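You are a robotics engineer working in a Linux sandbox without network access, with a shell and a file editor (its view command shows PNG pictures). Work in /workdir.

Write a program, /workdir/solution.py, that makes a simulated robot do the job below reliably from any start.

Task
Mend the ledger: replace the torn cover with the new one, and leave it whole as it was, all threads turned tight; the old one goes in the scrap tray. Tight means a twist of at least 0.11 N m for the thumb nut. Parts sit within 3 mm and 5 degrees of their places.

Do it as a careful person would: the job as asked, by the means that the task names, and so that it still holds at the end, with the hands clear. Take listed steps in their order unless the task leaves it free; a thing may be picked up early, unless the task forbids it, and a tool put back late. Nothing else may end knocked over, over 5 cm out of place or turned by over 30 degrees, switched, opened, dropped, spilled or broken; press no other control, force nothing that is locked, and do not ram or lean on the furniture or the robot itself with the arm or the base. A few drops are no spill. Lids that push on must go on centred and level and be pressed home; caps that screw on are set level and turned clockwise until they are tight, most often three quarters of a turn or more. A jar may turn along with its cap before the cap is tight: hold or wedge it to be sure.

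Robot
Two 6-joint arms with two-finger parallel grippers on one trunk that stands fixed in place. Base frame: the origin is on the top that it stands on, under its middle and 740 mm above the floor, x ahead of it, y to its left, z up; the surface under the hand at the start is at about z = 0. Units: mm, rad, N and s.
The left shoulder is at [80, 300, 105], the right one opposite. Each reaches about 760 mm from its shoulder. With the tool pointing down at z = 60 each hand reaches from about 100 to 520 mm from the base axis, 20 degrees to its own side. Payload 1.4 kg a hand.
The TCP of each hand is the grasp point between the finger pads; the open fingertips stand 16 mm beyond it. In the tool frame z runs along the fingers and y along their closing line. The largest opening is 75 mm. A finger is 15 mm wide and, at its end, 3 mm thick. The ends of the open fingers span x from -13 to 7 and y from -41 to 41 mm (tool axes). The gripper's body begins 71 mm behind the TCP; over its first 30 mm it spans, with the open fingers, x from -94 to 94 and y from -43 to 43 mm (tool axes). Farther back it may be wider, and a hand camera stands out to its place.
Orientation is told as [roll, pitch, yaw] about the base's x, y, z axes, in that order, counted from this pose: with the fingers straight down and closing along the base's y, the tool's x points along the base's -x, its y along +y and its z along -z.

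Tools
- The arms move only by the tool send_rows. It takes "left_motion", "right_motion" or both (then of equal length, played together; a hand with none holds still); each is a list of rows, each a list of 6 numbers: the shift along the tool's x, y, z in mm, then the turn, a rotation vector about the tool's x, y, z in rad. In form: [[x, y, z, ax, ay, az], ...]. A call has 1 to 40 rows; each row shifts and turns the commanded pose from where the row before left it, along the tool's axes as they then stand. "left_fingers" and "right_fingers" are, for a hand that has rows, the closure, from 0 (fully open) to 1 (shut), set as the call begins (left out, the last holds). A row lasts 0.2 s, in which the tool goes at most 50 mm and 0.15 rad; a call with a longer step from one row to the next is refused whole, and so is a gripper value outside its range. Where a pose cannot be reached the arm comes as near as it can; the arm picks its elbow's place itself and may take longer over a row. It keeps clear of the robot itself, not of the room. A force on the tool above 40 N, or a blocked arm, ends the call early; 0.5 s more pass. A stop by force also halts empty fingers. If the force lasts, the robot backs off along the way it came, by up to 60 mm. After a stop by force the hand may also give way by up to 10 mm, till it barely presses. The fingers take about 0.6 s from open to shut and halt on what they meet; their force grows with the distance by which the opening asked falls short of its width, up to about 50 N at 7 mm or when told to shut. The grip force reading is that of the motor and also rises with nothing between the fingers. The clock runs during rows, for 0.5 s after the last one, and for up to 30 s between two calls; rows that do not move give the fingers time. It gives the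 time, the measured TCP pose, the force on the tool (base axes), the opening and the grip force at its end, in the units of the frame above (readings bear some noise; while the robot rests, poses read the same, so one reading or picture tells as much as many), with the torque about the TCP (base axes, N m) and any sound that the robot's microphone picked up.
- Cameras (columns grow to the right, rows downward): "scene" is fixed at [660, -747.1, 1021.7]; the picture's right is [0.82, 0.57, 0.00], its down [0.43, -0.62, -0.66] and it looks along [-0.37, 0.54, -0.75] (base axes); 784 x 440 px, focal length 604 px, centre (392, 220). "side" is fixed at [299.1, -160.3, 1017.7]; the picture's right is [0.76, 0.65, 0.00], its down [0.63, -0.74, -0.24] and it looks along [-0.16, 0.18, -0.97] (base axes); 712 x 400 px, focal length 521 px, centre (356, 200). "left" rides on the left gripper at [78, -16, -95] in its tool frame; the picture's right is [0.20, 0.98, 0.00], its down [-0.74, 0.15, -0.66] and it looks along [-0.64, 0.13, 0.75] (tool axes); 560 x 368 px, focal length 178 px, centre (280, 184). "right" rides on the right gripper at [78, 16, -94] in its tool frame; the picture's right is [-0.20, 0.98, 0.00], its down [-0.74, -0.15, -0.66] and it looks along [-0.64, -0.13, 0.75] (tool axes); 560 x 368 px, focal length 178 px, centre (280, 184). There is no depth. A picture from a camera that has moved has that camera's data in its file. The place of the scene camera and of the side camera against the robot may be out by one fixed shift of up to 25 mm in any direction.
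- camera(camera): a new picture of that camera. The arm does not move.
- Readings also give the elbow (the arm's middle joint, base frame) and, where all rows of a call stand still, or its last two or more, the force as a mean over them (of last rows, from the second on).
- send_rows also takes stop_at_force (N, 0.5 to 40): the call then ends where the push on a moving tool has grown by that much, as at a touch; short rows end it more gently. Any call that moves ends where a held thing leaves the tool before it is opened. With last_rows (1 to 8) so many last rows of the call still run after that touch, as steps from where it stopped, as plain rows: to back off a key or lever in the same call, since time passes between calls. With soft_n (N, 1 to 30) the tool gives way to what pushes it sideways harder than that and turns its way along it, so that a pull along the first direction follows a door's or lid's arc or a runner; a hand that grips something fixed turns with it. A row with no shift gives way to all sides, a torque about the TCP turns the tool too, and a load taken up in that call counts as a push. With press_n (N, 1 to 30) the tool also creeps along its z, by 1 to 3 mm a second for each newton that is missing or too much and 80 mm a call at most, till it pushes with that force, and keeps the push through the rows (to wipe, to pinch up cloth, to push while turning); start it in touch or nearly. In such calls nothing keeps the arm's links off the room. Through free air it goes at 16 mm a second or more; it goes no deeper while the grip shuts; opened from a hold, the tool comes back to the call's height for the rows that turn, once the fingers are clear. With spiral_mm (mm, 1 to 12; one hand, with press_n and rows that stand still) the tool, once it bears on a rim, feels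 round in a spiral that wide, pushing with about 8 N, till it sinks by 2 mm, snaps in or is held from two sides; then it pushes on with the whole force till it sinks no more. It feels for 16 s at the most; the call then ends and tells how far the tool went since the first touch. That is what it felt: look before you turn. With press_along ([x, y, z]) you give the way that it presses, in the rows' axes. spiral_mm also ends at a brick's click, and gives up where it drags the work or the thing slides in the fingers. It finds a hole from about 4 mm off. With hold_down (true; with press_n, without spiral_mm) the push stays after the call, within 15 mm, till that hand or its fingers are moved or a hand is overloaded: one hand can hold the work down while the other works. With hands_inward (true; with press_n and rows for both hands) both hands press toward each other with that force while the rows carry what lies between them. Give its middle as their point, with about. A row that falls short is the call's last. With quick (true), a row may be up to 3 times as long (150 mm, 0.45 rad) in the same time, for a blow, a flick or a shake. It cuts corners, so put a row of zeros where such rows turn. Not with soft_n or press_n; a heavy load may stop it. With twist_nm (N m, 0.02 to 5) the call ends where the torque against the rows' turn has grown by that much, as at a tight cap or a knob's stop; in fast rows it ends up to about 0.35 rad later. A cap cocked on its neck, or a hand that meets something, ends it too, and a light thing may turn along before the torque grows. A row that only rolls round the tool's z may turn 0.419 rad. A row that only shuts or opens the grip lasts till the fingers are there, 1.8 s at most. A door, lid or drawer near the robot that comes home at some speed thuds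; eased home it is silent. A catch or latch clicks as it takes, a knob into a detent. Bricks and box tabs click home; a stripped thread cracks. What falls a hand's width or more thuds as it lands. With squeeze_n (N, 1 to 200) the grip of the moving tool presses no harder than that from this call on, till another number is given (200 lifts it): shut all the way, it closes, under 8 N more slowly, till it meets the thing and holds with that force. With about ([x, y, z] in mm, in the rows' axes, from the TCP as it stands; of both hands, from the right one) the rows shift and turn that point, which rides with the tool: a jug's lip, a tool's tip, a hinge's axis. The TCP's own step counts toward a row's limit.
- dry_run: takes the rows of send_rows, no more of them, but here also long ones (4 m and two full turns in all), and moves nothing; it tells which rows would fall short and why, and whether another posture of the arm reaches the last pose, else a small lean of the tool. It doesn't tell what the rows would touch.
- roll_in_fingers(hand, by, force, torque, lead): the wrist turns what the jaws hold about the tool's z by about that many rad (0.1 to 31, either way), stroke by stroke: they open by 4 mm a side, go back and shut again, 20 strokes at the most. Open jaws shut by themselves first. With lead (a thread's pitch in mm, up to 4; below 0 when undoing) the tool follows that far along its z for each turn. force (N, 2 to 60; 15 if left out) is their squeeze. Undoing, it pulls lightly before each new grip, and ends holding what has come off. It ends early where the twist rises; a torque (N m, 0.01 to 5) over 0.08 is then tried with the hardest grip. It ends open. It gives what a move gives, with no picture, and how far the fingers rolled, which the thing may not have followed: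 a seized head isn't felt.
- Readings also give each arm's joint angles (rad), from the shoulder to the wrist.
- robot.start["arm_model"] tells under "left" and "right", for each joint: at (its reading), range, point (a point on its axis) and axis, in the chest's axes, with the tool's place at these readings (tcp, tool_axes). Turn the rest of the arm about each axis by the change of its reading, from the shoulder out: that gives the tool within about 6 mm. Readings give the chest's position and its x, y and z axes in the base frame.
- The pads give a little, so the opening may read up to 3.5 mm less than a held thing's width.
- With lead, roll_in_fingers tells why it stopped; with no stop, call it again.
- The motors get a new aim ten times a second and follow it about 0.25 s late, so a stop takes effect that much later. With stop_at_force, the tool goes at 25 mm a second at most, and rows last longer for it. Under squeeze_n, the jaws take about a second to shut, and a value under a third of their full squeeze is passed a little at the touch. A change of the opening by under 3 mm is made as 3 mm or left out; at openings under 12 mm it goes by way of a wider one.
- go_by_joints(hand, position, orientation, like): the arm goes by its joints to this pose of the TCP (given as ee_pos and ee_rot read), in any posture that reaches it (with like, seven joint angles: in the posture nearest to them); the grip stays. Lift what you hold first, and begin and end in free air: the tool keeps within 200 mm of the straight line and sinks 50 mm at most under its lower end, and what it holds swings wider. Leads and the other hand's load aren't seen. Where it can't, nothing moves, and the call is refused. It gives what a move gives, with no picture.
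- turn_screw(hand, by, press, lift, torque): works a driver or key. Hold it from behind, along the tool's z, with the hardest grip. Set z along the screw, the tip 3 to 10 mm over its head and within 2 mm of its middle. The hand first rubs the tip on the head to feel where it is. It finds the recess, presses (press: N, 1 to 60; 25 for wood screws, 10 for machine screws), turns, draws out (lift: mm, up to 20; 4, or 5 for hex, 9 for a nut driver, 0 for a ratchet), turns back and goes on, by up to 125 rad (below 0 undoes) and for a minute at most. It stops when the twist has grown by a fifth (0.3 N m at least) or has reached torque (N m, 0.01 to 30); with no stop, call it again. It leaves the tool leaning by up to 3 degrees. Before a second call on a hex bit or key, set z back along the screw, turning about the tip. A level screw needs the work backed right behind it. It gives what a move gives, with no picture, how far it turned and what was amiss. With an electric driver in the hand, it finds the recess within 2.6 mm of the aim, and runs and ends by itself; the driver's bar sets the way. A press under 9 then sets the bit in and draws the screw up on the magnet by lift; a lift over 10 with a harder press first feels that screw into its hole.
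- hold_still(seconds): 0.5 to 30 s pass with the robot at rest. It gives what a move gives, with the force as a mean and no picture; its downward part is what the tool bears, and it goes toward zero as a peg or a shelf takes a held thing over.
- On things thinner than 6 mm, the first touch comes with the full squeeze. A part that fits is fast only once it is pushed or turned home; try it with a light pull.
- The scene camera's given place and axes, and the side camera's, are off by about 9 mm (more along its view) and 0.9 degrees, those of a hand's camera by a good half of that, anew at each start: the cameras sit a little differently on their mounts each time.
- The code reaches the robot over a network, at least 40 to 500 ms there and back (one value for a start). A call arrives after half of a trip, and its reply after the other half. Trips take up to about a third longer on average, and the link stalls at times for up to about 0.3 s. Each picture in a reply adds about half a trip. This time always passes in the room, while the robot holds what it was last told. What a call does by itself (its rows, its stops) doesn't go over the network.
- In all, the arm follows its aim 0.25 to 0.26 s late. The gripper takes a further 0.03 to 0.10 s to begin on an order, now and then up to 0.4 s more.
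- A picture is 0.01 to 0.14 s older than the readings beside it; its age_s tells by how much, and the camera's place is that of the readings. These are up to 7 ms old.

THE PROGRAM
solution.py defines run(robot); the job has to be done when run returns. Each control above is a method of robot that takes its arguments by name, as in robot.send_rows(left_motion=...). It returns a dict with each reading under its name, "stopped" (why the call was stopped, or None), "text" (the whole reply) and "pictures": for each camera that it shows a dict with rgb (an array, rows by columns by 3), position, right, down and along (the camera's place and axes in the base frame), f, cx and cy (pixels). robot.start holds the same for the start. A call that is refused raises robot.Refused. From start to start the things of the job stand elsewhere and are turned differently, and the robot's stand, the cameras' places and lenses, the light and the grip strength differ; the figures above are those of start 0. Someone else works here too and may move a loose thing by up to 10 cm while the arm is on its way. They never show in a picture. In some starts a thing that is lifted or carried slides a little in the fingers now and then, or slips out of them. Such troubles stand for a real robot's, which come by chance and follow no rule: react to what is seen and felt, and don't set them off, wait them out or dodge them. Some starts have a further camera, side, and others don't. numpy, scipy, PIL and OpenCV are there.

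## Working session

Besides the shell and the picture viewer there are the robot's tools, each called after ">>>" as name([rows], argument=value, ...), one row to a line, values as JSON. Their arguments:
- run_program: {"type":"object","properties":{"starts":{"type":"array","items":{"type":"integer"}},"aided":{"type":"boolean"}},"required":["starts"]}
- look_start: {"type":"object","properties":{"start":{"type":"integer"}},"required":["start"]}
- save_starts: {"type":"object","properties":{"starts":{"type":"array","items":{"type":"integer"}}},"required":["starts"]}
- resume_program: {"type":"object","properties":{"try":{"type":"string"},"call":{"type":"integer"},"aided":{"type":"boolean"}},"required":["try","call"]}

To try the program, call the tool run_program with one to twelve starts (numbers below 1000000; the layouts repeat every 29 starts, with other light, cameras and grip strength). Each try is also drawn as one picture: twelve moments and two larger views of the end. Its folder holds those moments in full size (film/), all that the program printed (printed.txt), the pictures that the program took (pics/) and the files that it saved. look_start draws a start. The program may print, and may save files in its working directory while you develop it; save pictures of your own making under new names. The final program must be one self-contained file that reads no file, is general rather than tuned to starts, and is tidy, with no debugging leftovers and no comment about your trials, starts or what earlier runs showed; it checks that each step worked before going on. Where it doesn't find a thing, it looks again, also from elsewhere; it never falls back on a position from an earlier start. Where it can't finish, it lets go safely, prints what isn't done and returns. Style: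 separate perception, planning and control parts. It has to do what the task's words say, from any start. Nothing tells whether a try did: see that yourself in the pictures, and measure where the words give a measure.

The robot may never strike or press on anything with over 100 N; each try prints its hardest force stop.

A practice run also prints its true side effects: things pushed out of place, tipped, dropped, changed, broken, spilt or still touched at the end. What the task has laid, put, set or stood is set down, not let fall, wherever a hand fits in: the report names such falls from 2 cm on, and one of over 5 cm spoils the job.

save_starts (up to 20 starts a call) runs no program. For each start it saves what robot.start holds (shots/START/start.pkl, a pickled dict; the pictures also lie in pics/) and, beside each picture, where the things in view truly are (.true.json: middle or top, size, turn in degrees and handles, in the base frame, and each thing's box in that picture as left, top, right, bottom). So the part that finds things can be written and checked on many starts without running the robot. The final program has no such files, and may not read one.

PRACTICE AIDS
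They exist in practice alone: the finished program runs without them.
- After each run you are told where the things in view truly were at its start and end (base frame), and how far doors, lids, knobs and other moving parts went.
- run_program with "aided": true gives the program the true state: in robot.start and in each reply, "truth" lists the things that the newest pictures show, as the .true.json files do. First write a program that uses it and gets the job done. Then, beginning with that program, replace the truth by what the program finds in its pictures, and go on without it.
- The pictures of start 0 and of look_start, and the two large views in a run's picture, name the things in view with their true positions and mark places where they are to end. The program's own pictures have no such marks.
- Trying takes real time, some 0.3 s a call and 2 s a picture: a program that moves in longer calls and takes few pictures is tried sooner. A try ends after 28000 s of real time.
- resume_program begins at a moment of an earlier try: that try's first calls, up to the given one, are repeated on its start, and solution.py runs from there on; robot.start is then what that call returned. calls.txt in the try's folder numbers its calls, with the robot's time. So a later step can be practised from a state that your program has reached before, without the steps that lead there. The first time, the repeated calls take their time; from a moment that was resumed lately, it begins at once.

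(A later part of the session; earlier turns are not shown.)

>>> run_program(starts=[88,89,90,91,92,93,96,100,108,109,110,114], aided=true)

```text
start 88: the program ran to its end; ended at 1029 s after 373 calls; force stops 0; side effects: none; picture: runs/041_start88/film.png
truly, at the start (base frame, mm): post-bound ledger middle [212.0, -33.0, 23.0], turned 79.0 degrees; new cover middle [282.0, -294.0, 6.0], turned 77.0 degrees; thumb nut middle [294.0, 21.0, 46.0], turned 79.0 degrees; thumb nut middle [157.0, 49.0, 46.0], turned 79.0 degrees; torn cover middle [212.0, -33.0, 33.0], turned 79.0 degrees; scrap top [305.0, 245.0, 4.0], turned 90.0 degrees; scrap tray middle [305.0, 245.0, 14.0], turned 90.0 degrees; pocket volume middle [305.0, -484.0, 62.0], turned 90.0 degrees; pocket volume middle [305.0, -538.0, 62.0], turned 90.0 degrees; sorting stand middle [305.0, -565.0, 19.0], turned 90.0 degrees; pocket volume middle [305.0, -592.0, 62.0], turned -90.0 degrees; pocket volume middle [305.0, -646.0, 62.0], turned 90.0 degrees
truly, at the end (base frame, mm): post-bound ledger middle [203.0, -26.0, 23.0], turned 81.0 degrees; new cover middle [202.0, -26.0, 33.0], turned 81.0 degrees; thumb nut middle [283.0, 31.0, 46.0], turned -169.0 degrees; thumb nut middle [145.0, 54.0, 46.0], turned 162.0 degrees; torn cover middle [304.0, 242.0, 10.0], turned 90.0 degrees; scrap top [305.0, 245.0, 4.0], turned 90.0 degrees; pocket volume middle [305.0, -484.0, 62.0], turned 90.0 degrees; scrap tray middle [305.0, 245.0, 14.0], turned 90.0 degrees; pocket volume middle [305.0, -538.0, 62.0], turned 90.0 degrees; pocket volume middle [305.0, -592.0, 62.0], turned -90.0 degrees; sorting stand middle [305.0, -565.0, 19.0], turned 90.0 degrees; pocket volume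 middle [305.0, -646.0, 62.0], turned 90.0 degrees
The ledger is mended.
calls 374 sim 1029 real 817 troubles 0

start 89: the program ran to its end; ended at 1075 s after 375 calls; force stops 0; side effects: none; picture: runs/041_start89/film.png
truly, at the start (base frame, mm): post-bound ledger middle [286.0, 126.0, 23.0], turned 98.0 degrees; new cover middle [238.0, -128.0, 6.0], turned -119.0 degrees; thumb nut middle [346.0, 204.0, 46.0], turned 98.0 degrees; thumb nut middle [207.0, 186.0, 46.0], turned 98.0 degrees; torn cover middle [286.0, 126.0, 33.0], turned 98.0 degrees; scrap top [305.0, 395.0, 4.0], turned 90.0 degrees; pocket volume middle [305.0, -334.0, 62.0], turned 90.0 degrees; pocket volume middle [305.0, -388.0, 62.0], turned 90.0 degrees; scrap tray middle [305.0, 395.0, 14.0], turned 90.0 degrees; pocket volume middle [305.0, -442.0, 62.0], turned -90.0 degrees; sorting stand middle [305.0, -415.0, 19.0], turned 90.0 degrees; pocket volume middle [305.0, -496.0, 62.0], turned 90.0 degrees; teak book case middle [285.0, -660.0, 40.0], turned 90.0 degrees
truly, at the end (base frame, mm): post-bound ledger middle [281.0, 132.0, 23.0], turned 98.0 degrees; new cover middle [281.0, 131.0, 33.0], turned 98.0 degrees; thumb nut middle [340.0, 211.0, 46.0], turned -179.0 degrees; thumb nut middle [201.0, 190.0, 46.0], turned -158.0 degrees; torn cover middle [305.0, 392.0, 10.0], turned 90.0 degrees; scrap top [305.0, 395.0, 4.0], turned 90.0 degrees; pocket volume middle [305.0, -334.0, 62.0], turned 90.0 degrees; pocket volume middle [305.0, -388.0, 62.0], turned 90.0 degrees; pocket volume middle [305.0, -442.0, 62.0], turned -90.0 degrees; sorting stand middle [305.0, -415.0, 19.0], turned 90.0 degrees; scrap tray middle [305.0, 395.0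, 14.0], turned 90.0 degrees; pocket volume middle [305.0, -496.0, 62.0], turned 90.0 degrees; teak book case middle [285.0, -660.0, 40.0], turned 90.0 degrees; picture card middle [-4.0, -660.0, 133.0], turned 90.0 degrees
The ledger is mended.
calls 376 sim 1075 real 846 troubles 0

start 90: the program ran to its end; ended at 1012 s after 358 calls; force stops 0; side effects: none; picture: runs/041_start90/film.png
truly, at the start (base frame, mm): post-bound ledger middle [284.0, -14.0, 23.0], turned 85.0 degrees; new cover middle [279.0, -272.0, 6.0], turned 161.0 degrees; thumb nut middle [360.0, 50.0, 46.0], turned 85.0 degrees; thumb nut middle [220.0, 61.0, 46.0], turned 85.0 degrees; torn cover middle [284.0, -14.0, 33.0], turned 85.0 degrees; scrap top [255.0, 245.0, 4.0], turned 90.0 degrees; scrap tray middle [255.0, 245.0, 14.0], turned 90.0 degrees; pocket volume middle [255.0, -484.0, 62.0], turned 90.0 degrees; pocket volume middle [255.0, -538.0, 62.0], turned 90.0 degrees; sorting stand middle [255.0, -565.0, 19.0], turned 90.0 degrees; pocket volume middle [255.0, -592.0, 62.0], turned -90.0 degrees; pocket volume middle [255.0, -646.0, 62.0], turned 90.0 degrees
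truly, at the end (base frame, mm): post-bound ledger middle [284.0, -10.0, 23.0], turned 84.0 degrees; new cover middle [283.0, -9.0, 33.0], turned 84.0 degrees; thumb nut middle [360.0, 53.0, 46.0], turned 151.0 degrees; thumb nut middle [221.0, 66.0, 46.0], turned 71.0 degrees; torn cover middle [254.0, 240.0, 10.0], turned 90.0 degrees; scrap top [255.0, 245.0, 4.0], turned 90.0 degrees; pocket volume middle [255.0, -484.0, 62.0], turned 90.0 degrees; scrap tray middle [255.0, 245.0, 14.0], turned 90.0 degrees; pocket volume middle [255.0, -538.0, 62.0], turned 90.0 degrees; pocket volume middle [255.0, -592.0, 62.0], turned -90.0 degrees; sorting stand middle [255.0, -565.0, 19.0], turned 90.0 degrees; pocket volume middle [255.0, -646.0, 62.0], turned 90.0 degrees
The ledger is mended.
calls 359 sim 1012 real 781 troubles 0

start 91: the program ran to its end; ended at 1213 s after 377 calls; force stops 0; side effects: none; picture: runs/041_start91/film.png
truly, at the start (base frame, mm): post-bound ledger middle [303.0, 22.0, 23.0], turned 96.0 degrees; new cover middle [288.0, -268.0, 6.0], turned -21.0 degrees; thumb nut middle [365.0, 99.0, 46.0], turned 96.0 degrees; thumb nut middle [226.0, 83.0, 46.0], turned 96.0 degrees; torn cover middle [303.0, 22.0, 33.0], turned 96.0 degrees; scrap top [255.0, 245.0, 4.0], turned 90.0 degrees; scrap tray middle [255.0, 245.0, 14.0], turned 90.0 degrees; pocket volume middle [255.0, -484.0, 62.0], turned 90.0 degrees; pocket volume middle [255.0, -538.0, 62.0], turned 90.0 degrees; sorting stand middle [255.0, -565.0, 19.0], turned 90.0 degrees; pocket volume middle [255.0, -592.0, 62.0], turned -90.0 degrees; pocket volume middle [255.0, -646.0, 62.0], turned 90.0 degrees
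truly, at the end (base frame, mm): post-bound ledger middle [297.0, 29.0, 23.0], turned 97.0 degrees; new cover middle [297.0, 29.0, 33.0], turned 97.0 degrees; thumb nut middle [358.0, 106.0, 46.0], turned -170.0 degrees; thumb nut middle [219.0, 89.0, 46.0], turned -135.0 degrees; torn cover middle [252.0, 241.0, 10.0], turned 90.0 degrees; scrap top [255.0, 245.0, 4.0], turned 90.0 degrees; pocket volume middle [255.0, -484.0, 62.0], turned 90.0 degrees; scrap tray middle [255.0, 245.0, 14.0], turned 90.0 degrees; pocket volume middle [255.0, -538.0, 62.0], turned 90.0 degrees; pocket volume middle [255.0, -592.0, 62.0], turned -90.0 degrees; sorting stand middle [255.0, -565.0, 19.0], turned 90.0 degrees; pocket volume middle [255.0, -646.0, 62.0], turned 90.0 degrees
The ledger is mended.
calls 378 sim 1213 real 903 troubles 0

start 92: the program ran to its end; ended at 1099 s after 390 calls; force stops 0; side effects: none; picture: runs/041_start92/film.png
truly, at the start (base frame, mm): post-bound ledger middle [241.0, -78.0, 23.0], turned 79.0 degrees; new cover middle [336.0, -324.0, 6.0], turned 1.0 degrees; thumb nut middle [322.0, -23.0, 46.0], turned 79.0 degrees; thumb nut middle [185.0, 3.0, 46.0], turned 79.0 degrees; torn cover middle [241.0, -78.0, 33.0], turned 79.0 degrees; scrap top [305.0, 195.0, 4.0], turned 90.0 degrees; scrap tray middle [305.0, 195.0, 14.0], turned 90.0 degrees; pocket volume middle [305.0, -534.0, 62.0], turned 90.0 degrees; pocket volume middle [305.0, -588.0, 62.0], turned 90.0 degrees; sorting stand middle [305.0, -615.0, 19.0], turned 90.0 degrees; pocket volume middle [305.0, -642.0, 62.0], turned -90.0 degrees; pocket volume middle [305.0, -696.0, 62.0], turned 90.0 degrees
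truly, at the end (base frame, mm): post-bound ledger middle [240.0, -75.0, 23.0], turned 79.0 degrees; new cover middle [240.0, -75.0, 33.0], turned 79.0 degrees; thumb nut middle [322.0, -20.0, 46.0], turned 105.0 degrees; thumb nut middle [185.0, 6.0, 46.0], turned 141.0 degrees; torn cover middle [305.0, 192.0, 10.0], turned 90.0 degrees; scrap top [305.0, 195.0, 4.0], turned 90.0 degrees; pocket volume middle [305.0, -534.0, 62.0], turned 90.0 degrees; scrap tray middle [305.0, 195.0, 14.0], turned 90.0 degrees; pocket volume middle [305.0, -588.0, 62.0], turned 90.0 degrees; sorting stand middle [305.0, -615.0, 19.0], turned 90.0 degrees; pocket volume middle [305.0, -642.0, 62.0], turned -90.0 degrees; pocket volume middle [305.0, -696.0, 62.0], turned 90.0 degrees
The ledger is mended.
calls 391 sim 1099 real 849 troubles 0

start 93: the program ran to its end; ended at 1107 s after 387 calls; force stops 0; side effects: none; picture: runs/041_start93/film.png
truly, at the start (base frame, mm): post-bound ledger middle [224.0, 65.0, 23.0], turned 99.0 degrees; new cover middle [287.0, -247.0, 6.0], turned 131.0 degrees; thumb nut middle [282.0, 145.0, 46.0], turned 99.0 degrees; thumb nut middle [144.0, 123.0, 46.0], turned 99.0 degrees; torn cover middle [224.0, 65.0, 33.0], turned 99.0 degrees; scrap top [305.0, 295.0, 4.0], turned 90.0 degrees; scrap tray middle [305.0, 295.0, 14.0], turned 90.0 degrees; pocket volume middle [305.0, -434.0, 62.0], turned 90.0 degrees; pocket volume middle [305.0, -488.0, 62.0], turned 90.0 degrees; sorting stand middle [305.0, -515.0, 19.0], turned 90.0 degrees; pocket volume middle [305.0, -542.0, 62.0], turned -90.0 degrees; pocket volume middle [305.0, -596.0, 62.0], turned 90.0 degrees
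truly, at the end (base frame, mm): post-bound ledger middle [221.0, 71.0, 23.0], turned 99.0 degrees; new cover middle [221.0, 70.0, 33.0], turned 99.0 degrees; thumb nut middle [280.0, 150.0, 46.0], turned -114.0 degrees; thumb nut middle [142.0, 129.0, 46.0], turned -134.0 degrees; torn cover middle [305.0, 291.0, 10.0], turned 90.0 degrees; scrap top [305.0, 295.0, 4.0], turned 90.0 degrees; pocket volume middle [305.0, -434.0, 62.0], turned 90.0 degrees; scrap tray middle [305.0, 295.0, 14.0], turned 90.0 degrees; pocket volume middle [305.0, -488.0, 62.0], turned 90.0 degrees; pocket volume middle [305.0, -542.0, 62.0], turned -90.0 degrees; sorting stand middle [305.0, -515.0, 19.0], turned 90.0 degrees; pocket volume middle [305.0, -596.0, 62.0], turned 90.0 degrees; teak book case middle [285.0, -760.0, 40.0], turned 90.0 degrees
The ledger is mended.
calls 388 sim 1107 real 889 troubles 0

start 96: the program ran to its end; ended at 1120 s after 362 calls; force stops 0; side effects: none; picture: runs/041_start96/film.png
truly, at the start (base frame, mm): post-bound ledger middle [298.0, -12.0, 23.0], turned 75.0 degrees; new cover middle [273.0, -309.0, 6.0], turned 45.0 degrees; thumb nut middle [384.0, 38.0, 46.0], turned 75.0 degrees; thumb nut middle [249.0, 74.0, 46.0], turned 75.0 degrees; torn cover middle [298.0, -12.0, 33.0], turned 75.0 degrees; scrap top [255.0, 245.0, 4.0], turned 90.0 degrees; scrap tray middle [255.0, 245.0, 14.0], turned 90.0 degrees; pocket volume middle [255.0, -484.0, 62.0], turned 90.0 degrees; pocket volume middle [255.0, -538.0, 62.0], turned 90.0 degrees; sorting stand middle [255.0, -565.0, 19.0], turned 90.0 degrees; pocket volume middle [255.0, -592.0, 62.0], turned -90.0 degrees; pocket volume middle [255.0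, -646.0, 62.0], turned 90.0 degrees
truly, at the end (base frame, mm): post-bound ledger middle [294.0, -9.0, 23.0], turned 76.0 degrees; new cover middle [294.0, -9.0, 33.0], turned 75.0 degrees; thumb nut middle [379.0, 41.0, 46.0], turned -163.0 degrees; thumb nut middle [244.0, 76.0, 46.0], turned 13.0 degrees; torn cover middle [255.0, 243.0, 10.0], turned 90.0 degrees; scrap top [255.0, 245.0, 4.0], turned 90.0 degrees; pocket volume middle [255.0, -484.0, 62.0], turned 90.0 degrees; scrap tray middle [255.0, 245.0, 14.0], turned 90.0 degrees; pocket volume middle [255.0, -538.0, 62.0], turned 90.0 degrees; pocket volume middle [255.0, -592.0, 62.0], turned -90.0 degrees; sorting stand middle [255.0, -565.0, 19.0], turned 90.0 degrees; pocket volume middle [255.0, -646.0, 62.0], turned 90.0 degrees
The ledger is mended.
calls 363 sim 1120 real 889 troubles 0

start 100: the program ran to its end; ended at 972 s after 359 calls; force stops 0; side effects: none; picture: runs/041_start100/film.png
truly, at the start (base frame, mm): post-bound ledger middle [261.0, -31.0, 23.0], turned 79.0 degrees; new cover middle [270.0, -308.0, 6.0], turned 108.0 degrees; thumb nut middle [343.0, 24.0, 46.0], turned 79.0 degrees; thumb nut middle [206.0, 50.0, 46.0], turned 79.0 degrees; torn cover middle [261.0, -31.0, 33.0], turned 79.0 degrees; scrap top [255.0, 245.0, 4.0], turned 90.0 degrees; scrap tray middle [255.0, 245.0, 14.0], turned 90.0 degrees; pocket volume middle [255.0, -484.0, 62.0], turned 90.0 degrees; pocket volume middle [255.0, -538.0, 62.0], turned 90.0 degrees; sorting stand middle [255.0, -565.0, 19.0], turned 90.0 degrees; pocket volume middle [255.0, -592.0, 62.0], turned -90.0 degrees; pocket volume middle [255.0, -646.0, 62.0], turned 90.0 degrees
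truly, at the end (base frame, mm): post-bound ledger middle [262.0, -30.0, 23.0], turned 79.0 degrees; new cover middle [263.0, -30.0, 33.0], turned 79.0 degrees; thumb nut middle [344.0, 25.0, 46.0], turned -158.0 degrees; thumb nut middle [207.0, 52.0, 46.0], turned 142.0 degrees; torn cover middle [256.0, 242.0, 10.0], turned 90.0 degrees; scrap top [255.0, 245.0, 4.0], turned 90.0 degrees; pocket volume middle [255.0, -484.0, 62.0], turned 90.0 degrees; scrap tray middle [255.0, 245.0, 14.0], turned 90.0 degrees; pocket volume middle [255.0, -538.0, 62.0], turned 90.0 degrees; pocket volume middle [255.0, -592.0, 62.0], turned -90.0 degrees; sorting stand middle [255.0, -565.0, 19.0], turned 90.0 degrees; pocket volume middle [255.0, -646.0, 62.0], turned 90.0 degrees
The ledger is mended.
calls 360 sim 972 real 743 troubles 0

start 108: the program ran to its end; ended at 1074 s after 398 calls; force stops 0; side effects: none; picture: runs/041_start108/film.png
truly, at the start (base frame, mm): post-bound ledger middle [313.0, 140.0, 23.0], turned 96.0 degrees; new cover middle [228.0, -138.0, 6.0], turned -17.0 degrees; thumb nut middle [375.0, 217.0, 46.0], turned 96.0 degrees; thumb nut middle [236.0, 202.0, 46.0], turned 96.0 degrees; torn cover middle [313.0, 140.0, 33.0], turned 96.0 degrees; scrap top [305.0, 395.0, 4.0], turned 90.0 degrees; pocket volume middle [305.0, -334.0, 62.0], turned 90.0 degrees; pocket volume middle [305.0, -388.0, 62.0], turned 90.0 degrees; scrap tray middle [305.0, 395.0, 14.0], turned 90.0 degrees; pocket volume middle [305.0, -442.0, 62.0], turned -90.0 degrees; sorting stand middle [305.0, -415.0, 19.0], turned 90.0 degrees; pocket volume middle [305.0, -496.0, 62.0], turned 90.0 degrees
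truly, at the end (base frame, mm): post-bound ledger middle [312.0, 143.0, 23.0], turned 97.0 degrees; new cover middle [312.0, 143.0, 33.0], turned 97.0 degrees; thumb nut middle [373.0, 220.0, 46.0], turned -148.0 degrees; thumb nut middle [234.0, 203.0, 46.0], turned -88.0 degrees; torn cover middle [302.0, 394.0, 10.0], turned 89.0 degrees; scrap top [303.0, 398.0, 4.0], turned 89.0 degrees; pocket volume middle [305.0, -334.0, 62.0], turned 90.0 degrees; pocket volume middle [305.0, -388.0, 62.0], turned 90.0 degrees; pocket volume middle [305.0, -442.0, 62.0], turned -90.0 degrees; sorting stand middle [305.0, -415.0, 19.0], turned 90.0 degrees; scrap tray middle [303.0, 398.0, 14.0], turned 89.0 degrees; pocket volume middle [305.0, -496.0, 62.0], turned 90.0 degrees; teak book case middle [285.0, -660.0, 40.0], turned 90.0 degrees; picture card middle [-4.0, -660.0, 133.0], turned 90.0 degrees
the torn cover slipped from the left hand
the new cover is not where it was
The ledger is mended.
calls 399 sim 1074 real 818 troubles 2

start 109: the program ran to its end; ended at 998 s after 347 calls; force stops 0; side effects: none; picture: runs/041_start109/film.png
truly, at the start (base frame, mm): post-bound ledger middle [259.0, 0.0, 23.0], turned 106.0 degrees; new cover middle [281.0, -277.0, 6.0], turned 174.0 degrees; thumb nut middle [308.0, 86.0, 46.0], turned 106.0 degrees; thumb nut middle [173.0, 48.0, 46.0], turned 106.0 degrees; torn cover middle [259.0, 0.0, 33.0], turned 106.0 degrees; scrap top [255.0, 245.0, 4.0], turned 90.0 degrees; scrap tray middle [255.0, 245.0, 14.0], turned 90.0 degrees; pocket volume middle [255.0, -484.0, 62.0], turned 90.0 degrees; pocket volume middle [255.0, -538.0, 62.0], turned 90.0 degrees; sorting stand middle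 [255.0, -565.0, 19.0], turned 90.0 degrees; pocket volume middle [255.0, -592.0, 62.0], turned -90.0 degrees; pocket volume middle [255.0, -646.0, 62.0], turned 90.0 degrees
truly, at the end (base frame, mm): post-bound ledger middle [263.0, 1.0, 23.0], turned 104.0 degrees; new cover middle [263.0, 0.0, 33.0], turned 104.0 degrees; thumb nut middle [313.0, 86.0, 46.0], turned 175.0 degrees; thumb nut middle [178.0, 51.0, 46.0], turned -91.0 degrees; torn cover middle [253.0, 251.0, 10.0], turned -90.0 degrees; scrap top [254.0, 246.0, 4.0], turned 90.0 degrees; pocket volume middle [255.0, -484.0, 62.0], turned 90.0 degrees; scrap tray middle [254.0, 246.0, 14.0], turned 90.0 degrees; pocket volume middle [255.0, -538.0, 62.0], turned 90.0 degrees; pocket volume middle [255.0, -592.0, 62.0], turned -90.0 degrees; sorting stand middle [255.0, -565.0, 19.0], turned 90.0 degrees; pocket volume middle [255.0, -646.0, 62.0], turned 90.0 degrees
The ledger is mended.
calls 348 sim 998 real 771 troubles 0

start 110: the program ran to its end; ended at 1028 s after 363 calls; force stops 0; side effects: none; picture: runs/041_start110/film.png
truly, at the start (base frame, mm): post-bound ledger middle [193.0, -13.0, 23.0], turned 71.0 degrees; new cover middle [264.0, -289.0, 6.0], turned -86.0 degrees; thumb nut middle [282.0, 31.0, 46.0], turned 71.0 degrees; thumb nut middle [149.0, 76.0, 46.0], turned 71.0 degrees; torn cover middle [193.0, -12.0, 33.0], turned 71.0 degrees; scrap top [255.0, 245.0, 4.0], turned 90.0 degrees; scrap tray middle [255.0, 245.0, 14.0], turned 90.0 degrees; pocket volume middle [255.0, -484.0, 62.0], turned 90.0 degrees; pocket volume middle [255.0, -538.0, 62.0], turned 90.0 degrees; sorting stand middle [255.0, -565.0, 19.0], turned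 90.0 degrees; pocket volume middle [255.0, -592.0, 62.0], turned -90.0 degrees; pocket volume middle [255.0, -646.0, 62.0], turned 90.0 degrees
truly, at the end (base frame, mm): post-bound ledger middle [197.0, -10.0, 23.0], turned 69.0 degrees; new cover middle [198.0, -10.0, 33.0], turned 70.0 degrees; thumb nut middle [287.0, 31.0, 46.0], turned -133.0 degrees; thumb nut middle [156.0, 80.0, 46.0], turned -172.0 degrees; torn cover middle [253.0, 242.0, 10.0], turned 90.0 degrees; scrap top [254.0, 246.0, 4.0], turned 90.0 degrees; pocket volume middle [255.0, -484.0, 62.0], turned 90.0 degrees; scrap tray middle [254.0, 246.0, 14.0], turned 90.0 degrees; pocket volume middle [255.0, -538.0, 62.0], turned 90.0 degrees; pocket volume middle [255.0, -592.0, 62.0], turned -90.0 degrees; sorting stand middle [255.0, -565.0, 19.0], turned 90.0 degrees; pocket volume middle [255.0, -646.0, 62.0], turned 90.0 degrees
the thumb nut is not where it was
The ledger is mended.
calls 364 sim 1028 real 784 troubles 1

start 114: the program ran to its end; ended at 1609 s after 663 calls; force stops 0; side effects: none; picture: runs/041_start114/film.png
truly, at the start (base frame, mm): post-bound ledger middle [198.0, -104.0, 23.0], turned 118.0 degrees; new cover middle [253.0, -378.0, 6.0], turned 93.0 degrees; thumb nut middle [227.0, -10.0, 46.0], turned 118.0 degrees; thumb nut middle [103.0, -76.0, 46.0], turned 118.0 degrees; torn cover middle [198.0, -104.0, 33.0], turned 118.0 degrees; scrap top [305.0, 195.0, 4.0], turned 90.0 degrees; scrap tray middle [305.0, 195.0, 14.0], turned 90.0 degrees; pocket volume middle [305.0, -534.0, 62.0], turned 90.0 degrees; pocket volume middle [305.0, -588.0, 62.0], turned 90.0 degrees; sorting stand middle [305.0, -615.0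, 19.0], turned 90.0 degrees
truly, at the end (base frame, mm): post-bound ledger middle [180.0, -107.0, 23.0], turned 121.0 degrees; new cover middle [180.0, -108.0, 33.0], turned 121.0 degrees; thumb nut middle [204.0, -12.0, 46.0], turned -139.0 degrees; thumb nut middle [84.0, -84.0, 46.0], turned 159.0 degrees; torn cover middle [301.0, 190.0, 10.0], turned 90.0 degrees; scrap top [304.0, 196.0, 4.0], turned 90.0 degrees; pocket volume middle [305.0, -534.0, 62.0], turned 90.0 degrees; scrap tray middle [304.0, 196.0, 14.0], turned 90.0 degrees; pocket volume middle [305.0, -588.0, 62.0], turned 90.0 degrees; sorting stand middle [305.0, -615.0, 19.0], turned 90.0 degrees; pocket volume middle [305.0, -642.0, 62.0], turned -90.0 degrees; pocket volume middle [305.0, -696.0, 62.0], turned 90.0 degrees
the thumb nut is not where it was
the fingers did not close on the thumb nut
The ledger is mended.
calls 664 sim 1609 real 1222 troubles 2
```

```bash
cd /workdir && grep -nE "STEP|!!" runs/041_start114/trace.txt | cut -c1-200; grep -nE "STEP|!!" runs/041_start108/trace.txt | cut -c1-200; grep -B14 -A14 "slipped" runs/041_start108/trace.txt | cut -c1-230
```

```text
1:  0 STEP survey at call 0
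28: 22 STEP take_nut_off at call 22
132:164 STEP take_nut_off at call 164
181:224 STEP scrap_torn_cover at call 224
206:251 STEP fit_new_cover at call 251
230:290 STEP put_nut_on at call 290
236:294 !! trouble the thumb nut is not where it was
239:296 STEP recover_nut at call 296
251:310 !! trouble the fingers did not close on the thumb nut
254:312 STEP recover_nut at call 312
277:336 STEP put_nut_on at call 336
434:583 STEP put_nut_on at call 583
477:653 STEP check_work at call 653
486:661 STEP None at call 661
1:  0 STEP survey at call 0
28: 22 STEP take_nut_off at call 22
77: 84 STEP take_nut_off at call 84
124:140 STEP scrap_torn_cover at call 140
137:151 !! trouble the torn cover slipped from the left hand
140:152 STEP scrap_torn_cover at call 152
167:176 STEP fit_new_cover at call 176
200:213 !! trouble the new cover is not where it was
203:215 STEP fit_new_cover at call 215
228:251 STEP put_nut_on at call 251
270:321 STEP put_nut_on at call 321
313:389 STEP check_work at call 389
322:396 STEP None at call 396
140 sight l thumb nut True  (449.8 250.3 0.0 y-7.3 t0.0) 22/1.00 <463 247 0 y114 t0> <263 258 0 y-170 t0>
140 STEP scrap_torn_cover at call 140
140 == scrap_torn_cover t=430
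140 == find t=430 scrap tray
142 sight l scrap tray True  (287.7 400.3 0.0 y89.5 t0.0) 68/1.00 <303 398 0 y89 t0>
142 == bring_cover t=433 torn cover
142 plan ('left', '-90', '(287.7 396.3 4.0 y89.5 t0.0)', True) 0.1s
142 == close_in t=433 left torn cover
143   send l {'opening': 46.0} (287.7 213.2 81.5 y7.4 t1.2) lag [-0.1 0.3 0.5 | -0.7 0.1 -0.6] F [ 1.38 -0.01  0.1 ] M [-0.03  0.01  0.02] w 45.9 
145 sight l torn cover True  (298.1 143.3 27.0 y97.1 t0.0) 144/0.97 <312 141 27 y97 t0>
147 sight l torn cover True  (298.3 143.4 27.0 y97.1 t0.0) 123/0.90 <312 141 27 y97 t0>
148   settled [0.9 -0.4 0.1 | -0.2 0.2 -0.3]
150   send l {'opening': 0} (288.6 211.9 46.0 y7.4 t0.3) lag [-0.1 -0.6 -1.4 | -0.7 -0.3 -0.3] F [0.28 0.03 0.99] M [0.03 0.01 0.  ] w 25.5 
150 == carry t=444 left
151 !! trouble the torn cover slipped from the left hand
151 == clear_hands t=447
152   send l {'opening': 42} (287.3 212.0 77.2 y8.1 t1.2) lag [-0.0 0.3 -0.0 | -0.1 0.1 -0.1] F [ 0.19 -0.04  0.13] M [ 0.01 -0.02 -0.01] w 42.0 
152 STEP scrap_torn_cover at call 152
152 == find t=449 torn cover
152   reset [-0.0 0.3 -0.0 | -0.1 0.1 -0.1]
155 sight l torn cover True  (297.4 144.7 33.0 y97.1 t3.7) 149/0.99 <312 142 27 y97 t5>
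155 == scrap_torn_cover t=452
155 == find t=452 scrap tray
157 sight l scrap tray True  (287.5 400.0 0.0 y89.5 t0.0) 68/1.00 <303 398 0 y89 t0>
157 == bring_cover t=456 torn cover
157 plan ('left', '-90', '(287.4 396.0 4.0 y89.5 t0.0)', True) 0.1s
157 == close_in t=456 left torn cover
158   send l {'opening': 46.0} (288.1 214.5 81.8 y7.0 t4.1) lag [-1.7 1.3 0.5 | -0.1 0.6 0.2] F [ 2.06 -0.3   0.4 ] M [ 0.01  0.05 -0.01] w 46.2 
159 sight l torn cover True  (297.9 143.9 32.3 y97.0 t4.2) 88/0.90 <312 142 27 y97 t5>
```

```bash
cd /workdir && sed -n '28,132p' runs/041_start114/trace.txt | cut -c1-200 | awk 'NR<30 || NR>85'; sed -n '230,300p' runs/041_start114/trace.txt | cut -c1-230
```

```text
 22 STEP take_nut_off at call 22
 22 == take_nut_off t=39 0
 22 == reach_round_nut t=39 0
 24 sight r torn cover True  (177.0 -107.4 27.0 y117.6 t0.0) 172/0.96 <198 -104 27 y118 t0>
 26 sight r torn cover True  (177.8 -107.1 27.0 y117.7 t0.0) 169/0.99 <198 -104 27 y118 t0>
 28 sight r torn cover True  (177.8 -107.1 27.0 y117.4 t0.0) 180/0.98 <198 -104 27 y118 t0>
 30 sight r torn cover True  (175.1 -107.0 27.0 y117.5 t0.0) 171/1.00 <198 -104 27 y118 t0>
 32 sight r torn cover True  (174.9 -106.8 27.0 y117.7 t0.0) 165/0.95 <198 -104 27 y118 t0>
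 32 == close_in t=62 right torn cover
 33   send r {'opening': 40.0} (80.6 -79.6 84.6 y78.7 t0.6) lag [0.0 0.6 -1.6 | -0.1 0.2 0.1] F [0.18 0.54 0.31] M [ 0.    0.   -0.01] w 40.0 
 34 sight r torn cover True  (174.9 -106.8 27.0 y117.7 t0.0) 179/0.97 <198 -104 27 y118 t0>
 36 sight r torn cover True  (174.7 -106.7 27.0 y117.7 t0.0) 168/0.97 <198 -104 27 y118 t0>
 40   settled [1.3 -0.0 0.5 | -0.1 0.2 0.0]
 42   send r {'stop_at_force': 4} (80.6 -77.7 59.4 y78.9 t0.1) lag [-0.1 0.0 -1.9 | -0.3 -0.3 -0.3] F [-2.  -1.8  0.1] M [-0.06 -0.01  0.  ] w 40.0 
 43 sight r torn cover True  (175.0 -106.8 27.0 y117.6 t0.0) 158/0.97 <198 -104 27 y118 t0>
 43 nut on post 38.1 exp 39.0 <227 -10 39 y118 t0> <103 -76 39 y118 t0>
 45   send r {'opening': 0} (80.6 -80.1 59.0 y78.3 t0.2) lag [1.3 0.4 0.1 | -0.2 -0.0 0.5] F [ 0.5 -0.4 -1.2] M [-0.02 -0.15 -0.02] w 22.6 
 47   send r {'opening': 0, 'twist_nm': 0.11} (80.9 -80.4 59.6 y78.8 t0.5) lag [1.6 0.0 -0.2 | -0.2 0.3 -0.1] F [1.1 1.7 0.2] M [ 0.03  0.14 -0.03] w 22.7 
 49 sight r torn cover True  (174.9 -107.1 27.0 y117.7 t0.0) 153/0.97 <198 -105 27 y118 t0>
 49 nut on post 38.6 exp 39.4 <227 -10 39 y118 t0> <103 -77 39 y-107 t0>
 51   send r {'opening': 0, 'twist_nm': 0.11} (80.9 -80.7 59.5 y78.6 t0.2) lag [1.1 -0.1 -0.6 | -0.2 -0.3 0.2] F [ 0.1 -0.2  0.6] M [-0.01  0.11 -0.03] w 22.7 
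 53   send r {'opening': 0, 'twist_nm': 0.11} (81.3 -81.5 59.4 y78.3 t0.7) lag [2.1 -0.7 -0.6 | -0.4 0.4 0.5] F [-0.8 -1.8  0.6] M [-0.01 -0.11 -0.02] w 23.0 
 55   send r {'opening': 0, 'twist_nm': 0.11} (80.5 -80.8 58.7 y78.3 t0.1) lag [1.3 -0.0 -0.2 | -0.1 -0.3 0.4] F [ 0.3 -0.2 -0.1] M [ 0.03 -0.01 -0.01] w 23.0 
 57 sight r torn cover True  (174.8 -107.9 27.0 y118.0 t0.0) 153/0.97 <198 -105 27 y119 t0>
 57 nut on post 39.3 exp 39.9 <226 -11 39 y119 t0> <103 -78 40 y97 t0>
 59   send r {'opening': 0, 'twist_nm': 0.11} (80.4 -81.9 59.2 y78.3 t0.3) lag [1.3 -0.1 -0.3 | -0.1 0.0 0.4] F [ 0.7 -0.2 -0.2] M [-0.05 -0.11  0.  ] w 23.0 
 61   send r {'opening': 0, 'twist_nm': 0.11} (80.9 -82.3 60.1 y78.6 t0.6) lag [1.6 -0.5 -1.2 | -0.3 0.3 0.2] F [ 0.  -0.7 -0.2] M [-0.01 -0.15 -0.03] w 22.7 
 63   send r {'opening': 0, 'twist_nm': 0.11} (80.9 -82.0 58.8 y78.4 t0.5) lag [1.2 -0.4 -0.4 | -0.4 0.0 0.3] F [-0.6 -0.8  0.3] M [ 0.   -0.13 -0.03] w 22.7 
 65 sight r torn cover True  (175.0 -107.8 27.0 y117.9 t0.0) 152/0.97 <198 -105 27 y119 t0>
145   send r {} (82.3 -78.3 63.6 y79.0 t0.6) lag [0.8 -0.7 3.8 | -0.5 0.1 -0.1] F [-0.42 -0.99 -3.48] M [ 0.02  0.01 -0.05] w 22.7 
146   send r {} (82.3 -78.7 64.2 y79.1 t0.7) lag [1.4 -1.1 6.0 | -0.5 0.2 -0.2] F [-0.02 -1.72 -5.53] M [ 0.08  0.07 -0.03] w 22.7 
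147 comes_up False (82.3 -77.7 63.4 y79.2 t0.6) [ 0.3 -0.2  0.7] <230 -8 39 y117 t0> <105 -72 45 y116 t0>
149 sight r torn cover True  (175.8 -104.3 27.0 y116.7 t0.0) 163/0.98 <199 -102 27 y117 t0>
149 nut on post 44.1 exp 45.0 <230 -8 39 y117 t0> <105 -72 45 y116 t0>
151   send r {'opening': 0, 'twist_nm': 0.11} (82.5 -77.2 62.6 y79.1 t1.0) lag [2.2 -0.8 -0.3 | -0.1 0.8 -0.3] F [0.7 0.7 1.1] M [-0.01 -0.05 -0.03] w 22.9 
152   send r {} (82.5 -77.5 65.1 y79.3 t1.0) lag [2.7 -1.3 1.9 | -0.2 0.7 -0.5] F [-0.18  0.05 -1.37] M [-0.01  0.01 -0.04] w 22.9 
153   send r {} (82.5 -76.6 67.7 y79.3 t0.9) lag [2.0 -0.9 2.6 | -0.2 0.7 -0.5] F [ 0.39 -0.56 -1.09] M [ 0.03 -0.01  0.01] w 22.9 
153 comes_up True (82.5 -76.6 67.7 y79.3 t0.9) [ 0.39 -0.56 -1.09] <230 -8 39 y117 t0> <106 -71 50 y-176 t1>
153 == put_aside t=388 right
153 == carry t=388 right
155 held thumb nut [1.9 0.2 0.7 | -0.0 -0.5 0.0] <230 -8 39 y117 t0> <105 -74 56 y-176 t1>
155   settled [-0.1 0.6 -0.3 | -0.2 0.4 -0.2]
157 held thumb nut [1.3 0.1 1.7 | 0.0 -0.5 -0.0] <230 -8 39 y117 t0> <207 56 11 y175 t1>
157 == set_down t=394 right 42
160   settled [2.2 -0.5 0.6 | -0.1 0.4 0.1]
161   send r {'stop_at_force': 4} (189.9 47.6 17.4 y69.5 t0.8) lag [1.1 3.3 -0.1 | -0.5 0.6 -0.9] F [-1.  -1.5 -1.2] M [ 0.01  0.02 -0.01] w 22.9 STOP row 6 (right hand): the force on the tool changed
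162   send r {'opening': 42} (190.1 47.9 17.3 y69.5 t0.7) lag [0.6 3.0 0.0 | -0.5 0.5 -0.9] F [-0.1   0.29  0.25] M [ 0.   -0.03 -0.01] w 41.9 
164 sight r thumb nut True  (190.5 50.9 0.0 y69.5 t0.0) 23/1.00 <230 -8 39 y117 t0> <213 54 0 y174 t0>
164 STEP take_nut_off at call 164
290 STEP put_nut_on at call 290
290 == put_nut_on t=715 0
291 == pick_nut t=721 thumb nut
291 == close_in t=721 left thumb nut
292   send l {'opening': 40.0} (192.6 50.4 84.9 y-62.1 t0.4) lag [-0.9 0.9 -2.7 | 0.0 -0.3 -0.0] F [0.08 0.22 0.32] M [0.04 0.01 0.  ] w 40.3 
294 sight l thumb nut True HOLE (220.4 58.5 0.0 y0.3 t0.0) 5/0.22 17/1.00 <325 35 0 y138 t0> <213 54 0 y174 t0>
294 !! trouble the thumb nut is not where it was
294 == clear_hands t=727
295   send l {'opening': 42} (193.0 50.7 45.3 y-62.2 t0.4) lag [-1.1 1.4 -1.7 | 0.0 -0.4 -0.0] F [ 0.01 -0.05  0.43] M [ 0.01  0.   -0.02] w 40.3 
296 STEP recover_nut at call 296
296 == find t=730 thumb nut
298 sight l thumb nut True  (220.0 59.2 0.0 y0.3 t0.0) 22/1.00 <325 35 0 y138 t0> <213 54 0 y174 t0>
298 == recover_nut t=733 0
298 == tip_nut t=733 left thumb nut
298 == close_in t=733 left thumb nut
299   send l {'opening': 40.0} (223.1 58.6 51.7 y-0.4 t34.8) lag [-0.7 -0.1 -0.2 | -0.3 -0.9 0.9] F [-0.7   0.6   0.27] M [ 0.01 -0.01 -0.02] w 40.3 
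300 sight l thumb nut True  (219.4 55.9 0.0 y0.3 t0.0) 24/1.00 <325 35 0 y138 t0> <213 54 0 y174 t0>
303 sight l thumb nut True  (219.1 55.7 0.0 y0.3 t0.0) 24/1.00 <325 35 0 y138 t0> <213 54 0 y174 t0>
307   settled [6.9 1.1 -8.2 | 0.1 -0.6 -0.1]
309   send l {'stop_at_force': 4} (221.0 56.6 36.1 y0.9 t35.2) lag [21.3 -1.4 -37.5 | 0.8 -3.3 0.7] F [ 2.8 -2.5 23.4] M [ 0.76 -2.56 -0.45] w 40.0 
310   send l {'opening': 0} (219.4 66.7 36.4 y4.0 t36.0) lag [22.2 9.2 -36.9 | -1.7 -2.5 -2.0] F [ 3.35 -0.51 22.91] M [ 0.56 -2.58 -0.07] w 0.8 
310 !! trouble the fingers did not close on the thumb nut
310 == clear_hands t=750
311   send l {'opening': 42} (220.6 55.2 35.9 y1.5 t35.4) lag [22.3 -3.2 -36.9 | 1.1 -3.1 0.4] F [ 2.26 -2.97 22.66] M [ 0.84 -2.53 -0.55] w 41.9 
312 STEP recover_nut at call 312
312 == find t=754 thumb nut
315 sight l thumb nut True  (219.8 58.7 -0.0 y0.3 t0.0) 18/0.69 16/0.62 16/0.62 16/0.62 14/0.54 15/0.58 18/0.75 15/0.62 13/0.57 11/0.48 14/0.58 14/0.58 17/0.65 22/1.00 <325 35 0 y138 t0> <213 54 0 y174 t0>
315 == recover_nut t=758 0
315 == pick_nut t=758 thumb nut
315 == close_in t=758 left thumb nut
316   send l {'opening': 40.0} (220.5 58.5 81.4 y-72.3 t0.3) lag [-0.1 0.0 0.4 | 0.1 0.4 -0.4] F [ 1.59 -2.07  0.4 ] M [0.02 0.03 0.03] w 39.2 
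318 sight l thumb nut True  (219.4 58.5 0.0 y0.3 t0.0) 17/0.65 19/0.73 17/0.71 16/0.62 14/0.58 17/0.71 20/0.77 15/0.58 0/0.00 0/0.00 0/0.00 13/0.54 7/0.54 24/1.00 <325 35 0 y138 t0> <213 54 0 y174 t0>
320 sight l thumb nut True  (219.0 58.1 0.0 y0.3 t0.0) 19/0.73 20/0.77 18/0.75 16/0.67 9/0.38 17/0.71 17/0.71 6/0.40 0/0.00 0/0.00 11/0.46 12/0.52 5/0.45 23/1.00 <325 35 0 y138 t0> <213 54 0 y174 t0>
323   settled [0.2 0.1 0.9 | 0.1 0.2 0.1]
325   send l {'stop_at_force': 4} (219.9 57.0 17.6 y-72.9 t0.2) lag [-1.2 0.3 -2.9 | -0.1 -0.3 -0.1] F [-0.5  0.9  1.4] M [0.05 0.06 0.  ] w 39.2 
326   send l {'opening': 0} (219.7 57.7 16.8 y-73.1 t0.0) lag [-0.4 0.3 -2.1 | -0.1 -0.1 0.1] F [ 0.08 -0.07  0.61] M [-0.03 -0.01  0.  ] w 22.9 
326 == put_aside t=772 left
326 == carry t=772 left
328 held thumb nut [0.5 -0.2 0.6 | 0.0 -0.1 -0.0] <325 35 0 y138 t0> <213 55 11 y174 t0>
328   settled [0.5 -0.5 1.0 | 0.1 0.4 0.1]
330 held thumb nut [0.6 -0.2 0.7 | 0.0 -0.6 -0.0] <325 35 0 y138 t0> <400 26 14 y-78 t0>
330 == set_down t=782 left 42
331   settled [-1.2 -1.4 0.1 | 0.0 -0.2 -0.1]
332   send l {'stop_at_force': 4} (411.4 30.3 20.7 y36.2 t0.4) lag [1.1 0.1 0.2 | -0.0 -0.2 0.2] F [-2.5  0.  -1.9] M [0.05 0.02 0.  ] w 22.9 STOP row 2 (left hand): the force on the tool changed by as much as w
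333   send l {'stop_at_force': 4} (411.1 30.7 19.5 y36.3 t0.4) lag [1.4 0.4 0.1 | 0.0 -0.1 0.1] F [ 1.3 -1.5 -0.3] M [ 0.04 -0.01 -0.02] w 22.9 STOP row 3 (left hand): the force on the tool changed by as much as w
334   send l {'opening': 42} (411.3 30.9 19.8 y36.3 t0.4) lag [1.7 0.5 0.4 | -0.1 -0.2 0.3] F [-0.38  0.25 -0.28] M [ 0.01 -0.01  0.03] w 41.9 
336 sight l thumb nut True  (411.3 28.7 0.0 y36.3 t0.0) 23/1.00 <325 35 0 y138 t0> <405 27 0 y-77 t0>
336 STEP put_nut_on at call 336
336 == put_nut_on t=789 0
336 == pick_nut t=789 thumb nut
336 == close_in t=789 left thumb nut
336   reset [0.9 -0.4 1.3 | -0.1 0.1 0.3]
338   send l {'opening': 40.0} (412.1 30.5 73.4 y12.2 t0.3) lag [-0.3 1.4 -2.7 | 0.1 -0.1 -0.7] F [-1.7   1.44 -0.32] M [ 0.01  0.06 -0.01] w 38.9 
340 sight l thumb nut True  (410.9 28.7 0.0 y36.2 t0.0) 22/1.00 <325 35 0 y138 t0> <405 27 0 y-77 t0>
342 sight l thumb nut True  (410.6 28.5 0.0 y36.2 t0.0) 23/1.00 <325 35 0 y138 t0> <405 27 0 y-77 t0>
343   settled [-0.2 0.5 -0.0 | 0.0 0.0 -0.1]
345   send l {'opening': 0} (408.8 28.8 16.6 y11.3 t0.3) lag [0.3 1.0 -1.3 | 0.0 0.1 -0.2] F [0.07 0.54 0.21] M [-0.05  0.02  0.03] w 23.0 
345 == carry t=801 left
347 held thumb nut [-0.1 -0.1 -2.2 | 0.0 -0.3 0.0] <325 35 0 y138 t0> <403 28 10 y-77 t1>
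348   settled [-0.8 -1.1 -1.6 | 0.0 -0.4 0.1]
351 held thumb nut [-0.1 -0.1 -2.2 | 0.0 0.1 0.0] <325 35 0 y138 t0> <74 -79 65 y145 t1>
351 sight l new cover True  (189.2 -105.6 27.0 y115.5 t0.0) 81/0.63 127/1.00 80/0.58 68/0.61 47/0.34 <197 -106 27 y117 t0>
353 held thumb nut [-0.1 -0.2 -2.2 | 0.0 0.1 0.0] <325 35 0 y138 t0> <103 -75 57 y-169 t1>
353 sight l new cover True  (189.3 -106.6 27.0 y115.4 t0.0) 113/0.98 <197 -106 27 y117 t0>
357   settled [-0.3 0.1 0.1 | 0.0 0.0 0.1]
360   send l {'opening': 0, 'twist_nm': 0.11} (98.7 -73.8 63.0 y-126.3 t0.6) lag [-0.6 1.0 -2.3 | -0.4 -0.4 -0.4] F [ 1.  -1.9  2.7] M [0.09 0.14 0.  ] w 23.0 
362   send l {} (98.7 -73.2 63.8 y-126.3 t0.3) lag [0.0 0.8 5.2 | -0.1 -0.2 0.1] F [ 0.4   3.42 -4.31] M [-0.08 -0.06 -0.01] w 23.0 
363 comes_up False (98.7 -73.9 63.1 y-126.4 t0.5) [ 0.2 -2.7  0.1] <325 35 0 y138 t0> <104 -75 45 y148 t0>
363 == tighten_nut t=839 0
365   send l {'opening': 0, 'twist_nm': 0.11} (97.2 -75.2 63.9 y-108.8 t0.4) lag [-1.2 0.3 -1.6 | -0.1 -0.4 -0.6] F [ 0.2 -2.1  1.8] M [-0.02 -0.08  0.03] w 22.9 
367   send l {'opening': 0, 'twist_nm': 0.11} (97.1 -74.1 63.4 y-109.1 t0.1) lag [-0.1 0.1 -2.2 | -0.0 -0.1 -0.4] F [ 0.  -1.6  1.8] M [0.03 0.02 0.02] w 23.0 
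```

```bash
cd /workdir && sed -n '28,80p' runs/041_start108/trace.txt | cut -c1-200 | grep -E "==|sight l thumb|held|STOP"; sed -n '100,124p' runs/041_start108/trace.txt | cut -c1-200; grep -o "sight l scrap tray.*" runs/041_start108/trace.txt | cut -c1-120
```

```text
 22 == take_nut_off t=39 0
 22 == reach_round_nut t=39 0
 32 == close_in t=61 left torn cover
 74 == put_aside t=233 left
 74 == carry t=233 left
 76 held thumb nut [-0.0 -0.1 -0.4 | 0.0 -0.5 -0.0] <375 217 39 y96 t0> <232 203 58 y-138 t0>
 78 held thumb nut [-0.4 -0.1 0.2 | 0.0 -0.3 0.0] <375 217 39 y96 t0> <261 257 11 y-169 t1>
 78 == set_down t=238 left 42
 81   send l {'stop_at_force': 4} (248.7 261.0 18.5 y53.7 t0.3) lag [-1.0 0.4 -0.2 | 0.1 -0.3 -0.7] F [ 0.  -0.8  0.2] M [0.   0.04 0.05] w 22.7 STOP row 5 (left hand): the force on the tool changed b
 84 sight l thumb nut True  (249.3 261.0 0.0 y53.7 t0.0) 23/1.00 <375 217 39 y96 t0> <263 258 0 y-170 t0>
 84 == take_nut_off t=246 1
 84 == reach_round_nut t=246 1
 84 == close_in t=246 left torn cover
116   send l {'opening': 0, 'twist_nm': 0.11} (359.2 219.7 61.5 y99.6 t0.7) lag [-0.5 -0.1 0.3 | -0.1 -0.5 -0.1] F [-0.6  0.9  0.2] M [-0.02 -0.01 -0.04] w 23.0 
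117   send l {} (358.7 219.8 61.7 y99.7 t0.7) lag [-0.6 0.7 5.0 | -0.2 -0.5 -0.2] F [-1.43  0.32 -4.61] M [-0.07 -0.12 -0.01] w 23.0 
118 comes_up False (359.3 219.7 61.9 y99.8 t0.6) [2.1 1.4 1.1] <374 218 44 y126 t0> <263 258 0 y-170 t0>
120 sight l torn cover True  (298.0 142.7 27.0 y96.7 t0.0) 108/0.96 <313 141 27 y97 t0>
120 nut on post 43.5 exp 44.1 <374 218 44 y126 t0> <263 258 0 y-170 t0>
122   send l {'opening': 0, 'twist_nm': 0.11} (358.6 219.9 62.1 y99.5 t0.8) lag [-0.8 -0.5 0.3 | -0.0 -0.7 -0.0] F [0.7 0.7 1.5] M [-0.03 -0.14  0.  ] w 22.7 
123   send l {} (358.4 220.2 62.4 y99.8 t0.9) lag [-0.9 0.1 5.0 | -0.2 -0.8 -0.3] F [ 0.69  0.41 -2.9 ] M [-0.04 -0.11  0.03] w 22.7 
124   send l {} (358.3 220.4 62.6 y99.9 t0.9) lag [-1.2 0.4 7.9 | -0.3 -0.7 -0.3] F [-0.27  0.31 -4.29] M [-0.04 -0.09 -0.05] w 22.7 
125 comes_up False (358.8 220.4 62.1 y99.9 t0.8) [1.9 1.1 2.2] <374 218 45 y-6 t0> <263 258 0 y-170 t0>
127   send l {'opening': 0, 'twist_nm': 0.11} (358.2 220.7 62.6 y99.8 t0.8) lag [-1.6 -0.2 0.5 | -0.0 -0.8 -0.3] F [1.  0.8 0.6] M [ 0.01  0.   -0.02] w 23.0 
128   send l {} (357.8 220.9 63.6 y100.1 t1.0) lag [-1.8 0.5 4.4 | -0.2 -0.9 -0.6] F [-0.34  0.09 -0.99] M [ 0.01 -0.08 -0.01] w 23.0 
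129   send l {} (357.3 221.1 67.5 y100.2 t1.1) lag [-1.7 1.2 3.6 | -0.3 -1.0 -0.6] F [ 0.07  0.31 -1.29] M [-0.02 -0.02 -0.01] w 23.0 
130   send l {} (357.1 221.1 70.1 y100.2 t1.2) lag [-1.7 1.4 4.0 | -0.5 -1.0 -0.6] F [-0.14  0.24 -1.57] M [-0.01 -0.04 -0.02] w 23.0 
130 comes_up True (357.1 221.1 70.1 y100.2 t1.2) [-0.14  0.24 -1.57] <372 218 52 y-137 t1> <263 258 0 y-170 t0>
130 == put_aside t=413 left
130 == carry t=413 left
132 held thumb nut [-0.5 -0.0 -0.1 | -0.0 -0.8 -0.0] <370 219 56 y-136 t1> <263 258 0 y-170 t0>
133   settled [-0.3 0.4 -2.3 | 0.2 -0.2 -0.1]
135 held thumb nut [-0.2 -0.0 -0.3 | -0.0 -3.2 -0.0] <465 250 14 y114 t3> <263 258 0 y-170 t0>
135 == set_down t=422 left 42
136   settled [1.5 0.4 -1.3 | 0.1 0.2 0.1]
137   send l {'stop_at_force': 4} (450.9 250.1 17.4 y-7.4 t3.3) lag [-0.0 1.5 -4.1 | -0.4 -0.3 -0.6] F [0.9 0.2 1.9] M [ 0.   -0.01  0.02] w 23.0 
138   send l {'opening': 42} (450.8 250.1 17.3 y-7.4 t3.4) lag [0.1 1.5 -4.0 | -0.4 -0.2 -0.6] F [0.05 0.24 0.68] M [ 0.01 -0.02 -0.01] w 42.0 
140 sight l thumb nut True  (449.8 250.3 0.0 y-7.3 t0.0) 22/1.00 <463 247 0 y114 t0> <263 258 0 y-170 t0>
140 STEP scrap_torn_cover at call 140
sight l scrap tray True  (291.6 398.8 0.0 y90.4 t0.0) 50/1.00 50/1.00 50/1.00 50/1.00 50/1.00 50/1.00 50/1.00 50/1.00 50
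sight l scrap tray True  (291.2 398.8 0.0 y90.4 t0.0) 23/1.00 <305 395 0 y90 t0>
sight l scrap tray False   0/0.00 1/0.04 1/0.04 1/0.04 1/0.05 1/0.05 1/0.05 1/0.05 1/0.05 2/0.08 
sight l scrap tray False   3/0.14 0/0.00 0/0.00 0/0.00 2/0.07 0/0.00 0/0.00 1/0.04 0/0.00 1/0.04 0/0.00 0/0.00 0/0.00 0/
sight l scrap tray True  (291.8 398.6 0.0 y90.6 t0.0) 44/1.00 <305 395 0 y90 t0>
sight l scrap tray True  (287.7 400.3 0.0 y89.5 t0.0) 68/1.00 <303 398 0 y89 t0>
sight l scrap tray True  (287.5 400.0 0.0 y89.5 t0.0) 68/1.00 <303 398 0 y89 t0>
sight l scrap tray True  (287.5 401.4 0.0 y89.6 t0.0) 23/1.00 <303 398 0 y89 t0>
sight l scrap tray True  (286.4 402.4 0.0 y89.6 t0.0) 69/1.00 <303 398 0 y89 t0>
```

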